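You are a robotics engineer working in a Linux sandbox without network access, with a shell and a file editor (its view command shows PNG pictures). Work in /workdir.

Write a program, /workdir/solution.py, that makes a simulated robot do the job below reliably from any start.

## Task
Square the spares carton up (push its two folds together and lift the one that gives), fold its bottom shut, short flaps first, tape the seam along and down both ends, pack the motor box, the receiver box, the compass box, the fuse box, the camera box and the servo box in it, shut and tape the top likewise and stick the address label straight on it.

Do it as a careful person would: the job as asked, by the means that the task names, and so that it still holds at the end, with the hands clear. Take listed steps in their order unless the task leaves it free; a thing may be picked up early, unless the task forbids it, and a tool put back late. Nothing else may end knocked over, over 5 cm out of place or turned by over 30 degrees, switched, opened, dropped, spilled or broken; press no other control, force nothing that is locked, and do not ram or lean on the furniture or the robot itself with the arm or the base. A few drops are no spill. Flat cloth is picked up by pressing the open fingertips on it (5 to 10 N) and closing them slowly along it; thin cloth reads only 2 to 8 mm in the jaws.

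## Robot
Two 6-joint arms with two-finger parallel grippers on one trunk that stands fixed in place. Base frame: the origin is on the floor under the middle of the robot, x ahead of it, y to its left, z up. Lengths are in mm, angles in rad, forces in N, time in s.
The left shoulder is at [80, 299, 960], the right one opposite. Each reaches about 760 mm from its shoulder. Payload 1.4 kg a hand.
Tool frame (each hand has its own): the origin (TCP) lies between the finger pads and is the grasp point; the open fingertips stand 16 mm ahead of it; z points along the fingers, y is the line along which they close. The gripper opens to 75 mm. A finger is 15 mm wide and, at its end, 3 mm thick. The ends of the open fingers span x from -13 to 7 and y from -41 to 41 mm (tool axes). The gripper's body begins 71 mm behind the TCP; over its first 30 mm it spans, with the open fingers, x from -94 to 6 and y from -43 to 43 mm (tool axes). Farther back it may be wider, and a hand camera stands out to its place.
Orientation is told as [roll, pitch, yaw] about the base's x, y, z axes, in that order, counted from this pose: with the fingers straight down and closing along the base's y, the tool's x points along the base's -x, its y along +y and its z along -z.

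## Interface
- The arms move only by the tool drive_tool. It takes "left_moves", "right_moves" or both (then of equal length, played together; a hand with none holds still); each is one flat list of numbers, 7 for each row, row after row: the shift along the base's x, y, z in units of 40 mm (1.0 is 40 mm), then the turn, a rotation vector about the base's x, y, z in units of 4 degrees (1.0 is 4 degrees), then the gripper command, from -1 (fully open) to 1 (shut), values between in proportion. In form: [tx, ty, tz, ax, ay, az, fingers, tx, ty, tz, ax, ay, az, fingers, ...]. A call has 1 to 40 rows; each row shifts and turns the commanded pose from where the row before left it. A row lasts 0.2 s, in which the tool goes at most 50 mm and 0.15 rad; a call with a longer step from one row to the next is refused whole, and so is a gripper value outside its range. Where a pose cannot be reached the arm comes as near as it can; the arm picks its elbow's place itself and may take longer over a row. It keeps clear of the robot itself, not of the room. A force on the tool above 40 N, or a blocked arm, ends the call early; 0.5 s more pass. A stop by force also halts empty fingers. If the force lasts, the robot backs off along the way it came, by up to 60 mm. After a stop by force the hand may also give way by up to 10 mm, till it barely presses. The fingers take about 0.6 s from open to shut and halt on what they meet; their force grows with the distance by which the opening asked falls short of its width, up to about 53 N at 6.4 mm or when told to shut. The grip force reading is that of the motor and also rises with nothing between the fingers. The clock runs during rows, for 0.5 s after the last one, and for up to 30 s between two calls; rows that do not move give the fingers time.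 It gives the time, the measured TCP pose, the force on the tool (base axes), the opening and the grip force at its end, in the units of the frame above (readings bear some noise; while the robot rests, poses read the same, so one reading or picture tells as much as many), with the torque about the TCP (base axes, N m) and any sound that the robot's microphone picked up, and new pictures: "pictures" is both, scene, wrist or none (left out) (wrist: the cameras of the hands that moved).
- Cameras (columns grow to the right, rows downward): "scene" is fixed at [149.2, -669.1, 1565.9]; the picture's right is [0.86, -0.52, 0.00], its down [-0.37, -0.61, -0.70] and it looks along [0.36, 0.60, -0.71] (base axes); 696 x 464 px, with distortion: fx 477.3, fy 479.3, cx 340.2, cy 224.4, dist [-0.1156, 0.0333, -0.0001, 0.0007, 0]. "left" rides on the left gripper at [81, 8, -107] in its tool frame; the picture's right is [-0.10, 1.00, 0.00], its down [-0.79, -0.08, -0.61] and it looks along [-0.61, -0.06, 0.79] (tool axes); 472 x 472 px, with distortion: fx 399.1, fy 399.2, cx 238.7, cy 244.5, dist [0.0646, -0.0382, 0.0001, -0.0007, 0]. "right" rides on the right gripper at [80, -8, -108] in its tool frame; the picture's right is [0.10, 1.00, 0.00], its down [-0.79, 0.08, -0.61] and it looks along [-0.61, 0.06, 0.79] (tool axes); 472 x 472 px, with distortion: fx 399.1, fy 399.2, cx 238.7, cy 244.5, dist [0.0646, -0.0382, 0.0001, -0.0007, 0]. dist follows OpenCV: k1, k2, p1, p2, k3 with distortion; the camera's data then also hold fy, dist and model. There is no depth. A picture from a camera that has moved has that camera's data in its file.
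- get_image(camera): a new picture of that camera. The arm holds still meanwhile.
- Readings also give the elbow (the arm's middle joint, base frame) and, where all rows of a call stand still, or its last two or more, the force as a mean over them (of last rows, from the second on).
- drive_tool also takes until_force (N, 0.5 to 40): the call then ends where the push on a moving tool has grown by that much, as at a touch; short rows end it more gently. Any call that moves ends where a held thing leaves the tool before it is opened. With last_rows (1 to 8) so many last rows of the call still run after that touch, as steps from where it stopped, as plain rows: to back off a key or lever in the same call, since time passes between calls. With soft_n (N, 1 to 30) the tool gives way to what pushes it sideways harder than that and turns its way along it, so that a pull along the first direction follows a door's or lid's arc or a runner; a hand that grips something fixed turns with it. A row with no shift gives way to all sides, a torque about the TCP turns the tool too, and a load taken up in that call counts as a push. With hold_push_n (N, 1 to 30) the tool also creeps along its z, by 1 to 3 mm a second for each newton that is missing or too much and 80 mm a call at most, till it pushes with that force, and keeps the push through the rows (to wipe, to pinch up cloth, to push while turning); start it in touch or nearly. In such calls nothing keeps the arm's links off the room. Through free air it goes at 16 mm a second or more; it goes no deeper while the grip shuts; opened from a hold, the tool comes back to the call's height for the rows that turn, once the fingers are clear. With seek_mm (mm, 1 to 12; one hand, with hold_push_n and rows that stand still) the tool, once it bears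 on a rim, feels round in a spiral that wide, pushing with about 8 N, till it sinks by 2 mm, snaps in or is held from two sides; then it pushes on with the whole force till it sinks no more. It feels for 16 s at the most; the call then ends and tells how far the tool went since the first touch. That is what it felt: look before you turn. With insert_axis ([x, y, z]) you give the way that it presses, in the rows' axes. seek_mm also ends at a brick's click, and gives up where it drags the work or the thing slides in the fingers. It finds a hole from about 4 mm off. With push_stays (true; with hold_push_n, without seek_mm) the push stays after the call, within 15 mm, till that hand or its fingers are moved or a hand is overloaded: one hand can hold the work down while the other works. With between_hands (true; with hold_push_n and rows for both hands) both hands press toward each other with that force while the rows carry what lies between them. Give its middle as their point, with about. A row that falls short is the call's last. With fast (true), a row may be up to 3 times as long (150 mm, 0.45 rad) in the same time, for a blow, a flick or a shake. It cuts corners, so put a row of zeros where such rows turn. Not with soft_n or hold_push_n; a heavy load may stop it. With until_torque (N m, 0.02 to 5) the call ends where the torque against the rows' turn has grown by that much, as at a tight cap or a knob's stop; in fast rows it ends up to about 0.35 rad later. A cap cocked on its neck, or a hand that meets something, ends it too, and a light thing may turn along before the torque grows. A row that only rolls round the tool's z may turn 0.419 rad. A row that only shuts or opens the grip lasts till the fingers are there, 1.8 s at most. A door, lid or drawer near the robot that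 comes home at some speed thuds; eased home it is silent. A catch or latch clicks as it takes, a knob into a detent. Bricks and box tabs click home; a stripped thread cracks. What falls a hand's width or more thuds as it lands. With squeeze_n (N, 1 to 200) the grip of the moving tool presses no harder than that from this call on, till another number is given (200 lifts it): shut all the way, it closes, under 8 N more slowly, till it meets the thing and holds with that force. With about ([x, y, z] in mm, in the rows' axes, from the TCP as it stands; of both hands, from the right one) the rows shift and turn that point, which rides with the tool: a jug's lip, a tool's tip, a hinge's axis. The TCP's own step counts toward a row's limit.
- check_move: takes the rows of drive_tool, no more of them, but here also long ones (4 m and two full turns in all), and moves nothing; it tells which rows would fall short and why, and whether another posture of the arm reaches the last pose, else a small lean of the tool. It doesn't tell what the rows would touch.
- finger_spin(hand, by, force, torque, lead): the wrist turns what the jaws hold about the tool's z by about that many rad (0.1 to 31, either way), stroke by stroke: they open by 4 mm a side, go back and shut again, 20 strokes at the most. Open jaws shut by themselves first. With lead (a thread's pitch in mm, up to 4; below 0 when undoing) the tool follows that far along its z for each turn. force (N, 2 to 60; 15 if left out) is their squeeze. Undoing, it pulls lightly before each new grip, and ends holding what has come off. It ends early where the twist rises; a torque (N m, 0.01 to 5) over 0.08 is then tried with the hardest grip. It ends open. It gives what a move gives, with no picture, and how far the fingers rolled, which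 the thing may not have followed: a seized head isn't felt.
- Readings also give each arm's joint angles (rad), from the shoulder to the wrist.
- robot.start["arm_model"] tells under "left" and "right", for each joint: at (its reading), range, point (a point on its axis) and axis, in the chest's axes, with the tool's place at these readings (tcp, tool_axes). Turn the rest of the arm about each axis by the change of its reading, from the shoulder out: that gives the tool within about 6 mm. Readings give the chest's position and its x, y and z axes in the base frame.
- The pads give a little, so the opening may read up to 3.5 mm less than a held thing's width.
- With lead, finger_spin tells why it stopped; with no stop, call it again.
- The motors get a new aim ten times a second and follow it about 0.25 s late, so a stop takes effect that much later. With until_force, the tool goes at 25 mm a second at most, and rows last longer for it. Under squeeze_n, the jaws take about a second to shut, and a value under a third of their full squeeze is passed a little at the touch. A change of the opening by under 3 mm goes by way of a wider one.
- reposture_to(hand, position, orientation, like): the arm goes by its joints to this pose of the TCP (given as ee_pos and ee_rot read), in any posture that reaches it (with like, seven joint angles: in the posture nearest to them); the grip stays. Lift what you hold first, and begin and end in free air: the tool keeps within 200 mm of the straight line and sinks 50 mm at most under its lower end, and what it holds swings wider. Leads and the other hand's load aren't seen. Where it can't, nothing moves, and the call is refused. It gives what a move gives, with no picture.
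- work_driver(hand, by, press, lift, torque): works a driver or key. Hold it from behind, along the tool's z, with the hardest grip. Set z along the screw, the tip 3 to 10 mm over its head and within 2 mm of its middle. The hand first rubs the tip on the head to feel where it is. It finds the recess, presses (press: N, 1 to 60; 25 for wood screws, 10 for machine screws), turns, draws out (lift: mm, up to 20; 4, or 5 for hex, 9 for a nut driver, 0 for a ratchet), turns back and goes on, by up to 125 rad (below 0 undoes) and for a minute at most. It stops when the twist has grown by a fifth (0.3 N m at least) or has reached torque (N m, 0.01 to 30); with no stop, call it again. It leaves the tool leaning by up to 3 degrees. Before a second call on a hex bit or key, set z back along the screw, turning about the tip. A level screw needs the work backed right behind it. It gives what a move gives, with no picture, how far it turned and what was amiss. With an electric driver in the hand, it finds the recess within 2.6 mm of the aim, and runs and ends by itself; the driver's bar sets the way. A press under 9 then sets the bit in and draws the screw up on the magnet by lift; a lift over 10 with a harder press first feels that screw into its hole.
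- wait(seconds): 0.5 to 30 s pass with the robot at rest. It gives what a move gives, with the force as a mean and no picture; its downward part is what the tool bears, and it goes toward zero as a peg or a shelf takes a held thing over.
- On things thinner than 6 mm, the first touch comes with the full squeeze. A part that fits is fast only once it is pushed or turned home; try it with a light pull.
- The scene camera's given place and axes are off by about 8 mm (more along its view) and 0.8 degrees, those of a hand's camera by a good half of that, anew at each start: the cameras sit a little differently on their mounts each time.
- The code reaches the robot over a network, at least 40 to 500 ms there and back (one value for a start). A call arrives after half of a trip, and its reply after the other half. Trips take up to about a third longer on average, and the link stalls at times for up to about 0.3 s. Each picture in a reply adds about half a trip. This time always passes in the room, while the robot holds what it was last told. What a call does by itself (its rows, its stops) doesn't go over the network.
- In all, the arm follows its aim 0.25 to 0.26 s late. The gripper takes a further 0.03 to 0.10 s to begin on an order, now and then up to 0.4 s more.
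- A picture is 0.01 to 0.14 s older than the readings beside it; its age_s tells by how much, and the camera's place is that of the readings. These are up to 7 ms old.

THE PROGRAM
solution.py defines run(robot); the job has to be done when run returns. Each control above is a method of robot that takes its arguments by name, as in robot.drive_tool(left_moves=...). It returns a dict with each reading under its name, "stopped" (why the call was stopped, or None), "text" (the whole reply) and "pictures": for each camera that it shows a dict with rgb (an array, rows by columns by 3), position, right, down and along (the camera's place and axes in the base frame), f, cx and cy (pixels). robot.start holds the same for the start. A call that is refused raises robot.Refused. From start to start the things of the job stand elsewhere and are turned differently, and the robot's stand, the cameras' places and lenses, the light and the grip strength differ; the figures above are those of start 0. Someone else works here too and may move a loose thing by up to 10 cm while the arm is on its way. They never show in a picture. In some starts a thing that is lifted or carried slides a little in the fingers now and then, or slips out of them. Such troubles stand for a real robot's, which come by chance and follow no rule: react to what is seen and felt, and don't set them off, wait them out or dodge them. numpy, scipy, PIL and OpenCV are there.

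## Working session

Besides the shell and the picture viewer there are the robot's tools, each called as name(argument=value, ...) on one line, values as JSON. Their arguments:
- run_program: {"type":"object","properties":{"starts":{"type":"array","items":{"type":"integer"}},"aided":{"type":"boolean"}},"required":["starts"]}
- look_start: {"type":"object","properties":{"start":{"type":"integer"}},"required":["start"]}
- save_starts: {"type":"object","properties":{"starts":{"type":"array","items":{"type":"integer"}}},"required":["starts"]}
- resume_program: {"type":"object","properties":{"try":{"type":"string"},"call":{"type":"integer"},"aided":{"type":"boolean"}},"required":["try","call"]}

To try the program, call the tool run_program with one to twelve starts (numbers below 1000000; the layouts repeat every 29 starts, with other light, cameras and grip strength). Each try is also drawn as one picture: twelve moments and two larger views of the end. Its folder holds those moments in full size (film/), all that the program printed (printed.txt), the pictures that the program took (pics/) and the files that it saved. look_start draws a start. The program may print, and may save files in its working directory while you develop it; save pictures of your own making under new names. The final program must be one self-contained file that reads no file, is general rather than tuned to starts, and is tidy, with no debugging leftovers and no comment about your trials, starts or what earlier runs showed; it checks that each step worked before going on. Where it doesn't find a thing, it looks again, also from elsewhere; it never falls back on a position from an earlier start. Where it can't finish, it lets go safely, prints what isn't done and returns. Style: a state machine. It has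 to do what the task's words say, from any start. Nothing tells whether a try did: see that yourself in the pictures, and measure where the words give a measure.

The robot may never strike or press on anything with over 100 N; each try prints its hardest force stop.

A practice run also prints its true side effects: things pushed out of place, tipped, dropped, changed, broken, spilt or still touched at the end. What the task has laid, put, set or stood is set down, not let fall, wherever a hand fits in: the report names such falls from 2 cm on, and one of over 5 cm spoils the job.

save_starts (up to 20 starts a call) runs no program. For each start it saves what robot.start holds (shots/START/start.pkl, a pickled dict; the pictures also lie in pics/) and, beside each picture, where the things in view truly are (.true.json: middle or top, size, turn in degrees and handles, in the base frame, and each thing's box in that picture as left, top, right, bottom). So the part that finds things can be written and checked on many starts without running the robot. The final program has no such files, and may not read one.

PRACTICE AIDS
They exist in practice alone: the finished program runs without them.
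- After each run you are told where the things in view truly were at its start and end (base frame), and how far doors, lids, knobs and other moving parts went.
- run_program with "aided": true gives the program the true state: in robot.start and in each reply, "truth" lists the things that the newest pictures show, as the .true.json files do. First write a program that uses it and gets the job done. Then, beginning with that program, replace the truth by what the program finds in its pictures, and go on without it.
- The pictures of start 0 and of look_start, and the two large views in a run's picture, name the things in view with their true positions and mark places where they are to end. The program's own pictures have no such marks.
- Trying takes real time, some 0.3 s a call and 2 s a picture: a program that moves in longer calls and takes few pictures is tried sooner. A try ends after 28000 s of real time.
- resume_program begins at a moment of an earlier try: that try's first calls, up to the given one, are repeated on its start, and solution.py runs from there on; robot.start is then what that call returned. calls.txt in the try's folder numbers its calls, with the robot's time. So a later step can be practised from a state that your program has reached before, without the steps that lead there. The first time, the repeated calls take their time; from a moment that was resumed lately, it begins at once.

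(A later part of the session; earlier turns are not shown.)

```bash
        u = carton.axes[:, 0]

        def on_wall(angle, press=0.0, off=5.0):
            spot = 110 * X + 3 * Z + np.interp(angle, (40, 80), (152, 140)) * swing(X, Z, angle) + off * swing(X, Z, angle - 90)
            tilt = np.interp(angle, (60, 90, 130), (-35, -28, -5))
            return self.beside_fold(spot[0], spot[2], tilt, press * swing(u, Z, np.interp(angle, (20, 100, 120), (110, 190, 250))), 0.6)

        self.travel(left=self.beside_fold(-135, 30, 45), right=on_wall(carton.shear, off=12).shifted(30 * u))
        self.move(speed=70, left=[self.beside_fold(-125, 1, 55), self.beside_fold(-116, 1, 58, -2 * Z)], right=on_wall(carton.shear, off=12))
        self.move(speed=70, right=[on_wall(angle, 3 * (angle > carton.shear)) for angle in np.linspace(carton.shear, 118, 10)])
        self.move(left=[self.beside_fold(-170, 20, 58), self.beside_fold(-270, 110, 50)])
        self.move(speed=50, rest=2, right=[on_wall(angle, 5) for angle in (125, 132, 139)])
        self.move(speed=70, right=[*(on_wall(angle) for angle in (135, 120, 105, 90, 75)), on_wall(75, off=35)])
        self.things['carton'] = self.sheared(85)
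        return 'square_carton'

    # ------------------------------------------------------------ turning the carton

    def carry(self, way, seams, speed=70):
        """Clamps the end walls between the fingertips, like a wheel on its axle, and takes that axle along a way."""
        def clamp(side, spot, seam, press, gap=0.0):
            sign = SIDE[side]
            out = sign * heading(seam)
            course, dip = table_of(sign * (seam - 90), (-35, 0, 35), [(40, 22), (28, 20), (15, 31)])
            return Aim.touching(spot + (113 + gap) * out, out, pointing(bearing(-out) + sign * course, dip, -60 * sign), press)

        first, last = (way[0], seams[0]), (way[-1], seams[-1])
        self.travel(**{side: clamp(side, *first, 0, 35) for side in SIDE})
        self.move(speed=50, **{side: [clamp(side, *first, 0), clamp(side, *first, 6)] for side in SIDE})
        for spot, seam in zip(way[1:], seams[1:]):
            if abs(norm(self.left.reached() - self.right.reached()) - 226) > 22:
                raise Trouble('the carton is not between the fingertips')
            self.move(speed=speed, rest=1, **{side: clamp(side, spot, seam, 6) for side in SIDE})
        self.move(speed=50, **{side: [clamp(side, *last, 0), clamp(side, *last, 0, 35)] for side in SIDE})

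    def stand_carton(self):
        """Lifts the carton near its bottom, so that it swings bottom up, and stands it on its top flaps."""
        carton, goal = self.things['carton'], standing(WORK_PLACE, SEAM, 0, 185 - self.things['carton'].shear)
        axle, end = carton.at(0, -28, 0), goal.place + 28 * Z
        self.carry([axle, axle + 108 * Z, end + 30 * Z, end - 2 * Z], [carton.seam, carton.seam, SEAM, SEAM])
        self.things['carton'] = goal
        return 'fold_short_flaps'

    def turn_over(self):
        """Lifts the carton below its middle, so that it swings over, and stands it on its bottom."""
        carton, goal = self.find_carton(), standing(PACK_PLACE, SEAM, 90)
        axle, end = carton.at(0, -32, -16), goal.at(0, 32, 16)
        self.carry([axle, axle + 55 * Z, end + 68 * Z, end + 25 * Z, end - 2 * Z], [carton.seam, carton.seam, SEAM, SEAM, SEAM], 35)
        self.things['carton'], self.end = goal, 'top'
        return 'spread_flaps'

    def shift(self, place, seam, within=18.0):
        """Slides the standing carton to a place, unless it is near enough."""
        for _ in range(3):
            carton = self.find_carton()
            goal = carton.slid(place, seam - carton.seam)
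            if norm(goal.place - carton.place) < within and abs(seam - carton.seam) < within / 3:
                return carton
            self.carry([carton.place + 8 * Z, (carton.place + goal.place) / 2 + 16 * Z, goal.place + 10 * Z], np.linspace(carton.seam, seam, 3))
            self.things['carton'] = goal
        raise Trouble('the carton does not go to its place')

    # ------------------------------------------------------------ folding

    def spread_flaps(self):
        """Bends the short flaps outward, so that the hand has room in the carton."""
        carton = self.shift(PACK_PLACE, SEAM, 24)
        _, seam, _ = carton.lid()
        axes = {'left': pointing(carton.seam - 180, 68), 'right': pointing(carton.seam - 90, 55)}

        def on_flap(side, angle, press=0.01):
            return flap_aim(carton, SIDE[side] * seam, -angle, axes[side], -press, 62)

        self.travel(**{side: on_flap(side, -22).shifted(50 * Z) for side in SIDE})
        self.move(speed=70, **{side: [on_flap(side, -22), on_flap(side, -5)] + [
            on_flap(side, angle, np.interp(angle, (0, 40, 75, 100), (3, 7, 5.5, 4))) for angle in range(10, 116, 15)] for side in SIDE})
        self.move(**{side: [on_flap(side, angle) for angle in (115, 90, 65, 40, 15)] + [on_flap(side, 0).shifted(45 * Z)] for side in SIDE})
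        self.things['carton'], self.spread = carton.folded(short=-38), True
        return 'pack'

    def fold_short_flaps(self):
        """Folds both short flaps far into the carton, so that they spring back no farther than level."""
        carton = self.find_carton()
        _, seam, far = carton.lid()
        leans = {'left': [(60, 22, -10), (45, 22, -10), (57, 0, 3), (12, -2, 4)], 'right': [(40, 40, 26), (36, 38, 26), (46, 13, 20), (11, 1, 4)]}
        starts = {side: carton.flaps[FLAPS.index((side, 1))] for side in SIDE}

        def on_flap(side, share, pressing=1.0):
            angle = starts[side] + share * (164 - starts[side])
            out = SIDE[side] * seam
            lean, aside, spin = table_of(angle, (-40, 0, 90, 165), leans[side])
            press = np.interp(share, (0, 0.15, 0.3, 0.45, 0.6, 0.8), (0, 1.5, 3, 3.5, 3.5, 3.2) if self.spread else (0, 6.5, 7.5, 5.8, 4, 3.2))
            return flap_aim(carton, out, angle, frame(swing(swing(-Z, -out, lean), far, aside), out) @ about(2, rad(spin)), pressing * press)

        self.travel(**{side: on_flap(side, 0).shifted(30 * SIDE[side] * seam) for side in SIDE})
        self.move(speed=60, rest=1, **{side: [on_flap(side, share) for share in np.linspace(0, 1, 17)] for side in SIDE})
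        short = max(arm.reached()[2] - arm.aim.spot[2] for arm in self.arms.values())
        self.move(**{side: [on_flap(side, share, 0) for share in np.linspace(1, 0.15, 10)] for side in SIDE})
        self.things['carton'], self.spread = replace(carton.folded(short=88), shear=90.0), True
        if short > 12:
            raise Trouble('a short flap does not go down')
        return 'fold_long_flaps'

    def fold_long_flaps(self):
        """Folds both long flaps down; then the left hand holds them with a finger on each."""
        carton = self.shift(WORK_PLACE, SEAM)
        top, seam, far = carton.lid()

        def on_flap(side, angle):
            course, dip, roll = table_of(angle, (0, 90), {'left': [(-34, 25, -48), (0, 52, 0)], 'right': [(111, 27, -68), (112, 41, -78)]}[side])
            press = np.interp(angle, (0, 15, 30, 50, 70, 90), (0, 5.5, 8, 6.5, 5.3, 6.5))
            return flap_aim(carton, SIDE[side] * far, angle, pointing(carton.seam - 180 + course, dip, roll), press, 62, 16 * SIDE[side])

        def holding(opening, press):
            return Aim.touching(top + 16 * seam + (19 - opening / 2) * far + 2 * Z, Z, pointing(carton.seam - 180, 52), press, opening)

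        self.travel(**{side: on_flap(side, -20) for side in SIDE})
        self.move(speed=50, rest=1, **{side: [on_flap(side, angle) for angle in range(0, 91, 10)] for side in SIDE})
        self.things['carton'] = carton.folded(long=90)
        self.play([{'left': holding(opening, 6.5)} for opening in (8, 16, 24, 32, 38, 38)])
        self.move(left=holding(38, 17))
        self.move(right=[self.right.aim.shifted(0 * Z), self.right.aim.shifted(40 * Z - 50 * far)])
        if abs(self.left.reached()[2] - self.left.aim.spot[2]) > 9:
            raise Trouble('the long flaps do not lie flat')
        return 'fetch_gun'

    # ------------------------------------------------------------ taping

    def fetch_gun(self):
        carton = self.things['carton']
        if not self.locate([self.gaze('right', carton.place, 320), self.view('scene'), self.view('left')], [carton]):
            raise Trouble('the carton does not look shut')
        self.pick('right', 'gun', [(TAPING_GRIP, 0)])
        return 'tape_seam'

    def tape_seam(self):
        """Rolls the tape up the right end, along the seam and down the left end, and cuts it by tilting the gun."""
        carton, grip = self.things['carton'], self.held['right'][1]
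        top, seam, far = carton.lid()

        def roller(along, height, pitch, force=(0, 0)):
            ahead = swing(-seam, -Z, pitch)
            gun = Thing('gun', top + along * seam + height * Z, np.column_stack([ahead, np.cross(ahead, far), -far]))
            return grip.on(gun, 0, force[0] * seam + force[1] * Z)

        self.travel(right=roller(-165, -20, 108))
        grip = self.regard_hold('right', self.view('scene'), self.view('left'))
        self.move(speed=60, right=roller(-140, -50, 108))
        self.home_in('right')
        self.move(speed=50, rest=1, right=[roller(-126, -50, 108), roller(-126, -50, 108, (5, 0))])
        self.move(speed=50, right=[roller(-126, -40, 108, (5, 1)), roller(-126, -8, 108, (5, 1))])
        self.move(speed=50, right=[roller(-126, -8, 108, (0, 1)), roller(-126, 22, 110, (0, 1)), roller(-100, 26, 112, (1, 0)),
                                   roller(-100, 14, 112, (1, 0)), roller(-100, 14, 112, (1, -6)), roller(-45, 14, 115, (1, -6))])
        corner = Aim.touching(top + 85 * seam + 64 * far + 2 * Z, Z, pointing(carton.seam - 208, 22, -32), 16)
        self.move(left=[self.left.aim.shifted(0 * Z), self.left.aim.shifted(25 * Z + 15 * seam), corner.shifted(25 * Z), corner.shifted(0 * Z), corner])
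        self.move(speed=60, right=[roller(30, 14, 88, (1, -6)), roller(100, 14, 58, (1, -6))])
        self.move(speed=50, right=[roller(100, 14, 56, (1, 0)), roller(128, 16, 40, (1, 0)), roller(130, -10, 37, (0, -1)),
                                   roller(126, -12, 37, (-5, -1)), roller(126, -55, 37, (-5, -1))])
        self.heard = ''
        for pitch in (50, 60, 70, 80):
            if 'snap' not in self.heard:
                self.move(speed=50, right=roller(126, -55, pitch, (-4, 0)))
        self.move(right=[self.right.aim.shifted(0 * Z), self.right.aim.shifted(30 * seam), self.right.aim.shifted(30 * seam + 90 * Z)],
                  left=[corner.shifted(0 * Z), corner.shifted(35 * Z + 40 * far)])
        if 'snap' not in self.heard:
            raise Trouble('the tape was not cut')
        return 'stow_gun'

    def stow_gun(self):
        self.put('right', self.gun_park)
        return 'turn_over' if self.end == 'bottom' else 'turn_for_label'

    # ------------------------------------------------------------ packing

    def pack(self):
        """Puts the next box in its place: four side by side and two on top, all clear of the short flaps' swing."""
        name = next(name for name in SLOTS if name not in self.packed)
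        carton = self.things['carton'] if self.packed else self.find_carton()
        grip = packing_grip(name)
        self.rest('right')
        if self.best_grip('left', self.things[name], [(grip, 0)])[0] < 4:
            self.restage(name)
            return 'pack'
        self.pick('left', name, [(grip, 0)])
        goal = slot(carton, name)
        aim = grip.on(goal.varied(vec(0, 0, 0, -SLOTS[name][5], 0, 0)))
        aside = 8 * np.sign(SLOTS[name][0]) * goal.axes[:, 0] * (len(self.packed) % 2)
        way = [self.left.eased(aim.shifted(aside * (height < 50) + height * Z)) for height in np.linspace(TABLE + 190 - goal.place[2], 32, 4)]
        self.travel(left=way[0])
        self.move(left=way[1:])
        self.home_in('left')
        sits = self.regard_hold('left').thing(name, aim)
        aim = aim.shifted(goal.middle - sits.middle)
        self.move(speed=40, rest=1, left=[aim.shifted(aside + 28 * Z), aim.shifted(aside + 7 * Z), aim.shifted(6 * Z)])
        self.home_in('left')
        self.move(speed=40, left=aim.shifted(-2 * Z))
        self.release('left', goal, grip.width + 8)
        self.packed.append(name)
        del self.things[name]
        self.move(left=[step.opened(grip.width + 8) for step in (aim.shifted(22 * Z), *way[-2::-1])])
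        return 'pack' if len(self.packed) < len(SLOTS) else 'fold_short_flaps'

    # ------------------------------------------------------------ labelling

    def label_pinch(self, skew, dip, opening=0.0):
        """The fingers above and below the label's overhanging end, askew to its length."""
        feeder = self.things['feeder']
        return Aim.at(feeder.at(-47, -skew / 6, 0), pointing(bearing(feeder.axes[:, 0]) + skew, dip, 90), opening, point=vec(-3, 0, 8))

    def least_dip(self, skew):
        dips = np.arange(8, 46, 2)
        slack = np.min([self.slack('right', [self.label_pinch(skew, dip, 24).backed(back) for dip in dips], [PLINTH]) for back in (0, 25)], 0)
        return dips[np.argmax(slack > 5)] if slack.max() > 5 else 90

    def turn_for_label(self):
        """Turns the carton to suit the way in which the right hand can best take the label."""
        self.label_skew = min(range(-30, 36, 5), key=lambda skew: max(self.least_dip(skew), 12) + abs(skew) / 8)
        self.shift(LABEL_PLACE, 92 - self.label_skew)
        return 'return_gun'

    def return_gun(self):
        self.pick('right', 'gun', [(CARRYING_GRIP, 0)])
        self.put('right', self.gun_home)
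        return 'peel_label'

    def peel_label(self):
        feeder, arm = self.find('right', 'feeder'), self.right
        pinch = self.label_pinch(self.label_skew, max(self.least_dip(self.label_skew), 10), 24)
        self.travel(right=arm.eased(pinch.backed(40)))
        self.move(speed=50, right=pinch.backed(24))
        self.home_in('right')
        self.move(speed=40, right=pinch)
        self.fingers('right', 0, 3)
        self.move(speed=40, right=[arm.eased(arm.aim.shifted(rise * Z - back * feeder.axes[:, 0]), margin=0.02)
                                   for back, rise in [(12, 3), (40, 8), (80, 14), (120, 25), (120, 70)]])
        return 'stick_label'

    def stick_label(self):
        """Holds the label just over its place, pins it with the left hand, lets it go and rubs it down."""
        carton, arm, skew = self.things['carton'], self.right, self.label_skew
        top, seam, far = carton.lid()
        goal = Thing('label', top + 2 * Z - 30 * far - 25 * seam, np.column_stack([seam, -far, Z]))
        flat = Aim.at(goal.at(-47, -skew / 6, 0), pointing(carton.seam + skew, 0, 90), point=vec(-3, 0, 8))
        grip = Grip.of(goal, flat, 0)
        aim = Aim.at(flat.spot + 9 * Z, pointing(carton.seam + skew, 11, 90), point=flat.point)
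        arm.load = grip.load('label')
        self.travel(right=aim.shifted(60 * Z))
        self.home_in('right')
        views = [self.gaze('left', goal.place + 50 * Z, 220, (50, 80)), self.view('scene')]
        finding, = self.sight.fit(views, [(grip.thing('label', arm.now()), vec(8, 8, 8, 6, 12, 8))], [carton], (28, 18, 12, 8, 5, 3))
        if finding.support < 0.4:
            raise Trouble('the label is not in the fingers')
        spin = turn(Z * rad(wrap(bearing(goal.axes[:, 1]) - bearing(finding.thing.axes[:, 1]))))
        reach = spin @ (finding.thing.place - arm.reached())
        aim = Aim.at(goal.place + 9 * Z - norm(reach) * heading(bearing(reach)), spin @ aim.axes, point=aim.point)
        self.move(speed=35, right=[aim.shifted(45 * Z), aim])
        arm.load = Load()

        def rub(along, across, press=5.0):
            return Aim.touching(goal.at(along, across, 0), Z, pointing(-65, 55, -20), press)

        self.travel(left=rub(15, 0).shifted(35 * Z))
        self.move(speed=50, rest=1, left=[rub(15, 0, 0), rub(15, 0)])
        self.fingers('right', 10)
        self.move(speed=35, right=[arm.aim.backed(15), arm.eased(arm.aim.backed(50))])
        self.rest('right')
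        self.move(speed=60, left=[rub(*spot) for spot in [(48, 0), (48, 29), (15, 15), (0, 29), (-48, 29), (-15, 10), (-48, 0), (-15, -10),
                                                          (-48, -29), (0, -29), (15, -15), (48, -29), (48, -29, 0)]])
        self.move(left=self.left.aim.shifted(40 * Z))
        self.things['label'] = goal
        return 'retire'

    def retire(self):
        self.rest(*SIDE)


def run(robot):
    Job(robot).run()
E
python3 - <<'E'
import sys; sys.path.insert(0,'/workdir/dev')
from ed import *
R("from dataclasses import dataclass","from collections import Counter\nfrom dataclasses import dataclass")
R('''    def wall(self, name):''','''    @property
    def seam(self):
        return bearing(-self.axes[:, 0])

    def lid(self):
        """Of the standing carton: the middle of its upper end, and the ways along its seam and across it."""
        return self.place + 50.5 * Z, heading(self.seam), heading(self.seam - 90)

    def folded(self, long=None, short=None):
        flaps = self.flaps.copy()
        for first, angle in [(4, long), (5, short)]:
            flaps[first::2] = flaps[first::2] if angle is None else angle
        return replace(self, flaps=flaps)

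    def wall(self, name):''')
D('gaps','''
    def gaps(self, side, q, opening, blocks, laden=True):
        """For each posture and each ball of an arm, its distance from the table, the blocks and the other arm; and the radii."""
        arm, other = self.arms[side], self.arms[OTHER[side]]
        middles, radii = arm.chain.balls(q, opening, arm.load.balls if laden else ())
        gap = middles[..., 2] - TABLE
        for b in blocks:
            gap = np.minimum(gap, b.distance(middles))
        (theirs,), sizes = other.chain.balls(other.posture(other.aim), other.aim.opening, other.load.balls)
        squares = (middles ** 2).sum(-1)[..., None] - 2 * middles @ theirs.T + (theirs ** 2).sum(-1)
        return (np.minimum(gap, (np.sqrt(abs(squares)) - sizes - 12).min(-1)) - radii)[:, 1:], radii[1:]
''')
R('''        gaps = self.gaps(side, q[within], aims[0].opening, blocks) * (0.7 + 8 / arm.balls(q[0], 0)[1][1:])
        room[within] = np.minimum(room[within], gaps.min(1))''','''        gaps, radii = self.gaps(side, q[within], aims[0].opening, blocks, laden=False)
        room[within] = np.minimum(room[within], (gaps * (0.7 + 8 / radii)).min(1))''')
R("self.gaps(side, ends, goal.opening, blocks)","self.gaps(side, ends, goal.opening, blocks)[0]")
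R("self.gaps(side, q[k::3], goal.opening, blocks)","self.gaps(side, q[k::3], goal.opening, blocks)[0]")
R('''

    def balls(self, q, opening):
        return self.chain.balls(q, opening, self.load.balls)''','')
E
cat > dev/dj.py <<'E'
"""development wrapper round the job: logging, truth, snapshots, offline fake"""
import os; os.environ.setdefault('OMP_NUM_THREADS','1')
import sys,glob,pickle,time,builtins,traceback,types
sys.path[:0]=['/workdir/src','/workdir/dev']
from e_job import *
from see import truths
np.set_printoptions(precision=2, suppress=True, linewidth=200)
I=lambda v:'['+' '.join(f'{x+0:.0f}' for x in np.round(v)+0)+']'
PARTS=[('upper',4),('fore',9),('wrist',11),('tip',21),('finger',33),('fbase',41),('body',47),('motor',50),('rod',54),('cam',55),('load',999)]
def key(r): return np.r_[r['clock'],r['left_ee_pos'],r['right_ee_pos']]
def show(t): return f"{t.name}{I(t.middle)}"+(f" D{t.seam:.0f} sh{t.shear:.0f} fl{I(t.flaps)}" if t.name=='carton' else f" y{bearing(t.axes[:,0]):.0f}")
class Spy:
    def __init__(s,robot,job): s.r=robot; s.job=job; s.start=robot.start; s.Refused=robot.Refused
    def __getattr__(s,k):
        def call(**a):
            r=getattr(s.r,k)(**a); s.job.n+=1; s.job.keep(r); return r
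        return call
class Dev(Job):
    cheat=True; stop=None
    def __init__(s,robot):
        super().__init__(robot); s.robot=Spy(robot,s); s.n=0; s.truth={}; s.shift_=(np.zeros(3),np.eye(3)); s.clock=0; s.state='survey'; s.keep(robot.start)
        for v in s.surveyed: v.n=0
    def say(s,*a):
        with open('log.txt','a') as f: builtins.print(*a,file=f)
    def dump(s,x):
        with open('log.pkl','ab') as f: pickle.dump(x,f)
    def keep(s,r):
        for t in r.get('truth') or []: s.truth[t['name']]=dict(t,n=s.n)
        s.clock=r.get('clock',s.clock)
        s.dump(dict({k:v for k,v in r.items() if k!='pictures'},n=s.n,joints={h:a.joints for h,a in s.arms.items()},widths={h:a.width for h,a in s.arms.items()},pictures={c:{k:v for k,v in P.items() if k!='rgb'} for c,P in (r.get('pictures') or {}).items()}))
        for c,P in (r.get('pictures') or {}).items(): cv2.imwrite(f'p{s.n:03d}_{c}.png',np.ascontiguousarray(P['rgb'][:,:,::-1]))
    def true(s,name,since):
        T=[t for t in s.truth.values() if t['n']>=since and {'feeder':'label'}.get(name,name) in t['name']]
        t=truths(T).get(name) if T else None
        if t is None: return
        p,R=s.shift_; t=replace(t,name=name,place=R@t.place+p,axes=R@t.axes)
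        if name=='carton' and abs(t.axes[2,1])>.7:
            if t.axes[2,1]<0: t=replace(t,axes=t.axes*[1,-1,-1],shear=180-t.shear,flaps=t.flaps[[6,5,4,7,2,1,0,3]])
            if t.axes[:,0]@heading(100)>0: t=replace(t,axes=t.axes*[-1,1,-1],flaps=t.flaps[[2,3,0,1,6,7,4,5]])
        return t
    def miss(s,a,t):
        if t is None: return '?'
        per=360/len(a.likes()); o=f"d{I(a.middle-t.middle)}{wrap(bearing(a.axes[:,0])-bearing(t.axes[:,0]),per):+.0f}"
        if a.name=='carton': o+=f" true sh{t.shear:.0f} fl{I(t.flaps)}".replace('nan','.')+(f' TILT{np.degrees(np.arccos(abs(t.axes[2]).max())):.0f}' if abs(t.axes[2]).max()<.998 else '')
        return o
    def angles(s):
        o=[]
        for k,t in s.truth.items():
            if t['n']==s.n and 'now' in t:
                if 'wall' in k: o.append(f"th={180-t['now'] if 'back' in k else t['now']:.0f}")
                elif abs(t['now'])>3 and abs(t['now']-90)>3: o.append(''.join(w[0] for w in k.split()[2:4])+f"={t['now']:.0f}")
        return ' '.join(sorted(set(o)))
    def view(s,c):
        v=super().view(c); v.n=s.n; return v
    def travel(s,**g):
        s.quiet=True
        try: super().travel(**g)
        finally: s.quiet=False
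    quiet=False
    def send(s,**a):
        r=super().send(**a); out=f"#{s.n}"
        for h,arm in s.arms.items():
            if h+'_moves' in a: out+=f" {h[0].upper()}{I(arm.reached())} e{I(arm.reached()-arm.aim.spot)} F{I(arm.force+arm.load.weight*Z)} w{arm.width:.0f}"
        ex=' '.join(l for l in r['text'].split('\n') if not l.startswith(('clock','left_','right_','chest','left joints','right joints')))[:220]
        if ex.strip() or not s.quiet: s.say('  '+out,s.angles(),'!! '+ex if ex.strip() else '')
        return r
    def take_stock(s):
        super().take_stock(); s.surveyed=[]
        P=[(t.middle,s.true(k,0).middle) for k,t in s.things.items() if k!='sheet' and s.true(k,0)]; A,B=np.array(P).transpose(1,0,2); a,b=[(Q-Q.mean(0))[:,:2]@[1,1j] for Q in (A,B)]
        R=about(2,np.angle((a*b.conj()).sum())); s.shift_=((A.mean(0)-R@B.mean(0))*[1,1,0],R)
        s.say(' stock',I(s.shift_[0]),show(s.things['sheet']),*[k[:3]+s.miss(t,s.true(k,0))[:16] for k,t in s.things.items() if k!='sheet'])
    def locate(s,views,guesses,*a):
        s.dump(dict(locate=[v.n for v in views],guesses=guesses,things=dict(s.things),errors=s.sight.errors,true=s.true(guesses[0].name,views[0].n),state=s.state))
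        f=super().locate(views,guesses,*a); t=s.true(guesses[0].name,views[0].n)
        s.say(f' see{[v.n for v in views]}',show(f)+' '+s.miss(f,t) if f else 'NONE '+(show(t) if t else ''),f'sup{s.best.support:.2f}/{s.best.count}')
        if s.cheat and t and t.name=='carton' and (f is None or norm(f.place-t.place)>8 or abs(wrap(f.seam-t.seam))>4) and abs(t.axes[2]).max()>.99:
            s.say(' !! CHEAT'); g=guesses[0]; f=s.things['carton']=replace(t,axes=g.slid(t.place,t.seam-g.seam).axes,flaps=np.where(np.isnan(t.flaps),g.flaps,t.flaps))
        return f
    def regard_hold(s,side,*v):
        name,g0=s.held[side]; g=super().regard_hold(side,*v); T=[t for t in s.truth.values() if t['n']>=s.n-len(v) and name in t['name']]; p,R=s.shift_
        s.say(f' hold#{s.n}',name,I(g.place-g0.place),I(np.degrees(turn_of(g.axes@g0.axes.T))),'d'+I(g.thing(name,s.arms[side].now()).middle-R@T[0]['centre']-p) if T else '?',f'sup{s.best.support:.2f}/{s.best.count}'); return g
    def enter(s,state):
        if s.stop and s.stop(s,state): return None
        s.state=state
        if state!='survey' and not s.__dict__.pop('resumed',0):
            r=s.robot.wait(seconds=.5); pickle.dump({k:v for k,v in vars(s).items() if k not in('robot','stop','cheat')},open(f'state{s.n}.pkl','wb')); np.save(f'state{s.n}.npy',key(r))
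        s.say(f'== {state} #{s.n} t={s.clock:.0f}')
        return super().enter(state)
    @property
    def best(s): return max(LAST[-3:],key=lambda f:(f.thing is s.things.get(f.thing.name),f is LAST[-1]))
LAST=[]; _fit=Sight.fit
def fit(s,*a,**k):
    r=_fit(s,*a,**k); LAST.append(r[0]); return r
Sight.fit=fit
def go(robot,stop=None,cheat=True,cls=Dev,state=None):
    j=cls(robot); j.stop=stop; j.cheat=cheat
    if robot.start['clock']>1:
        f=min(sorted(glob.glob('/workdir/runs/*/state*.npy'))[::-1],key=lambda f:norm(np.load(f)-key(robot.start))); vars(j).update(pickle.load(open(f[:-3]+'pkl','rb'))); j.resumed=1; j.say('resumed',f,norm(np.load(f)-key(robot.start)).round(1))
    state=state or j.state
    try:
        while state: state=j.enter(state)
    except Trouble as e: j.say('!! TROUBLE',e); [j.view(c) for c in DOUBTS]
    except Exception: j.say('!! '+traceback.format_exc()); [j.view(c) for c in DOUBTS]
    j.say(f'== end #{j.n} t={j.clock:.0f}')
E
cat > dev/sim.py <<'E'
"""kinematic dry run over layouts: python3 dev/sim.py 0 1 2 | all"""
import sys; sys.path.insert(0,'/workdir/dev')
from dj import *
from multiprocessing import Pool
LAY=pickle.load(open('/workdir/dev/layouts.pkl','rb'))
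for s_,p in {6:(402,-271),16:(452,-371)}.items(): g=LAY[1]['gun']; LAY[s_]['gun']=g.slid(p,0)
class Fake:
    class Refused(Exception): pass
    def __init__(s,n): s.start=dict(pickle.load(open(f'/workdir/shots/{n}/start.pkl','rb')),pictures={})
class Sim(Job):
    def __init__(s,n): super().__init__(Fake(n)); s.lay=LAY[n]; s.t=0; s.out=[]; s.state=''; s.pics=0; s.trav=False
    def view(s,c): s.pics+=1
    def take_stock(s):
        s.things=dict(s.lay)
        for h,a in s.arms.items(): a.chain=true_chain(h,s.random.normal(size=17)*DOUBTS[h]); a.aim=a.aim_of(a.wanted,75)
        s.sight.fit=lambda v,w,*a,**k:[Finding(w[0][0],99,1,np.zeros(6))]
    def locate(s,v,g,*a): s.things[g[0].name]=g[0]; return g[0]
    def send(s,**a):
        s.t+=.9+.2*max(len(v) for k,v in a.items() if 'moves' in k)/7; s.heard+='snap rip'
        for h,arm in s.arms.items(): arm.joints=arm.posture(arm.aim); arm.width=max(arm.aim.opening,s.wide.get(h,0))
        return dict(stopped=None,text='')
    wide={}
    def best_grip(s,side,*a): r=super().best_grip(side,*a); s.wide={**s.wide,side:r[2].width}; return r
    def travel(s,**g):
        s.trav=True; t=time.time()
        try: super().travel(**g)
        except Trouble as e: s.out.append(f'    goal {[(h,I(a.spot),I(np.degrees(s.arms[h].posture(a))),s.worst(h,[a]),s.worst(h,[s.arms[h].aim])) for h,a in g.items()]}'); raise
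        finally: s.trav=False
        if time.time()-t>4: s.out.append(f'  slow plan {s.state} {time.time()-t:.0f}s')
    def worst(s,h,A,*but):
        g=s.gaps(h,np.array([s.arms[h].posture(a) for a in A]),A[0].opening,s.obstacles(*but),False)[0]; g[:,11:21]+=12; g[:,21:33]+=6; i,j=np.unravel_index(g.argmin(),g.shape); return round(g[i,j]),[n for n,k in PARTS if j<k][0],int(i)
    def play(s,rows,**o):
        for h in rows[0]:
            m=[s.arms[h].margin(r[h]) for r in rows]; i=int(np.argmin(m)); ln=[f.lineno for f in traceback.extract_stack() if 'e_job' in f.filename][-1]
            if m[i]<0: s.out.append(f'  {s.state}:{ln} {h} limit {m[i]:.2f} row {i}/{len(rows)} {I(rows[i][h].spot)} q{I(np.degrees(s.arms[h].motors(rows[i][h])[0]))}')
            if not s.trav and len(rows[0])==1:
                w=s.worst(h,[r[h] for r in rows],*([] if s.state in('pack','tape_seam','stick_label','peel_label') else ['carton']),*(['gun',*BOXES] if rows[0][h].opening==0 and len(rows)==4 else []))
                if w[0]<0: s.out.append(f'  {s.state}:{ln} {h} gap {w}/{len(rows)}')
        super().play(rows,**o)
    def enter(s,state):
        s.state=state; s.visits[state,s.end]+=1
        if s.visits[state,s.end]>25: raise Trouble('loop')
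        return getattr(s,state)()
    def draw_nearer(s,n): s.visits['drag','']+=1; super().draw_nearer(n)
def one(n):
    j=Sim(n%29); j.random=np.random.default_rng(n); t=time.time()
    try: j.run()
    except Trouble as e: j.out.append(f'  !! {j.state}: {e}')
    return '\n'.join([f"{n}: t={j.t:.0f} cpu={time.time()-t:.0f} pics={j.pics} clear={j.visits['clear_boxes','bottom']-1} pack={j.visits['pack','top']} drag={j.visits['drag','']} park={show(j.gun_park) if j.gun_park else ''} skew={j.label_skew}",*j.out])
if __name__=='__main__':
    with Pool(2) as p:
        for r in p.imap(one,range(29) if sys.argv[1]=='all' else map(int,sys.argv[1:])): builtins.print(r,flush=True)
E
python3 dev/sim.py 0 1
```

```text
0: t=42 cpu=1 pics=15 clear=-1 pack=0 drag=0 park=gun[363 -457 769] y59 skew=None
  !! park_gun: no room to grip the gun
1: t=207 cpu=5 pics=38 clear=1 pack=0 drag=0 park=gun[399 -444 769] y48 skew=None
  square_carton:229 left limit -0.02 row 8/9 [435 340 850] q[25 57 64 89 -42 33]
  square_carton:229 left gap (-12, 'body', 0)/9
  !! fetch_gun: no room to grip the gun
```

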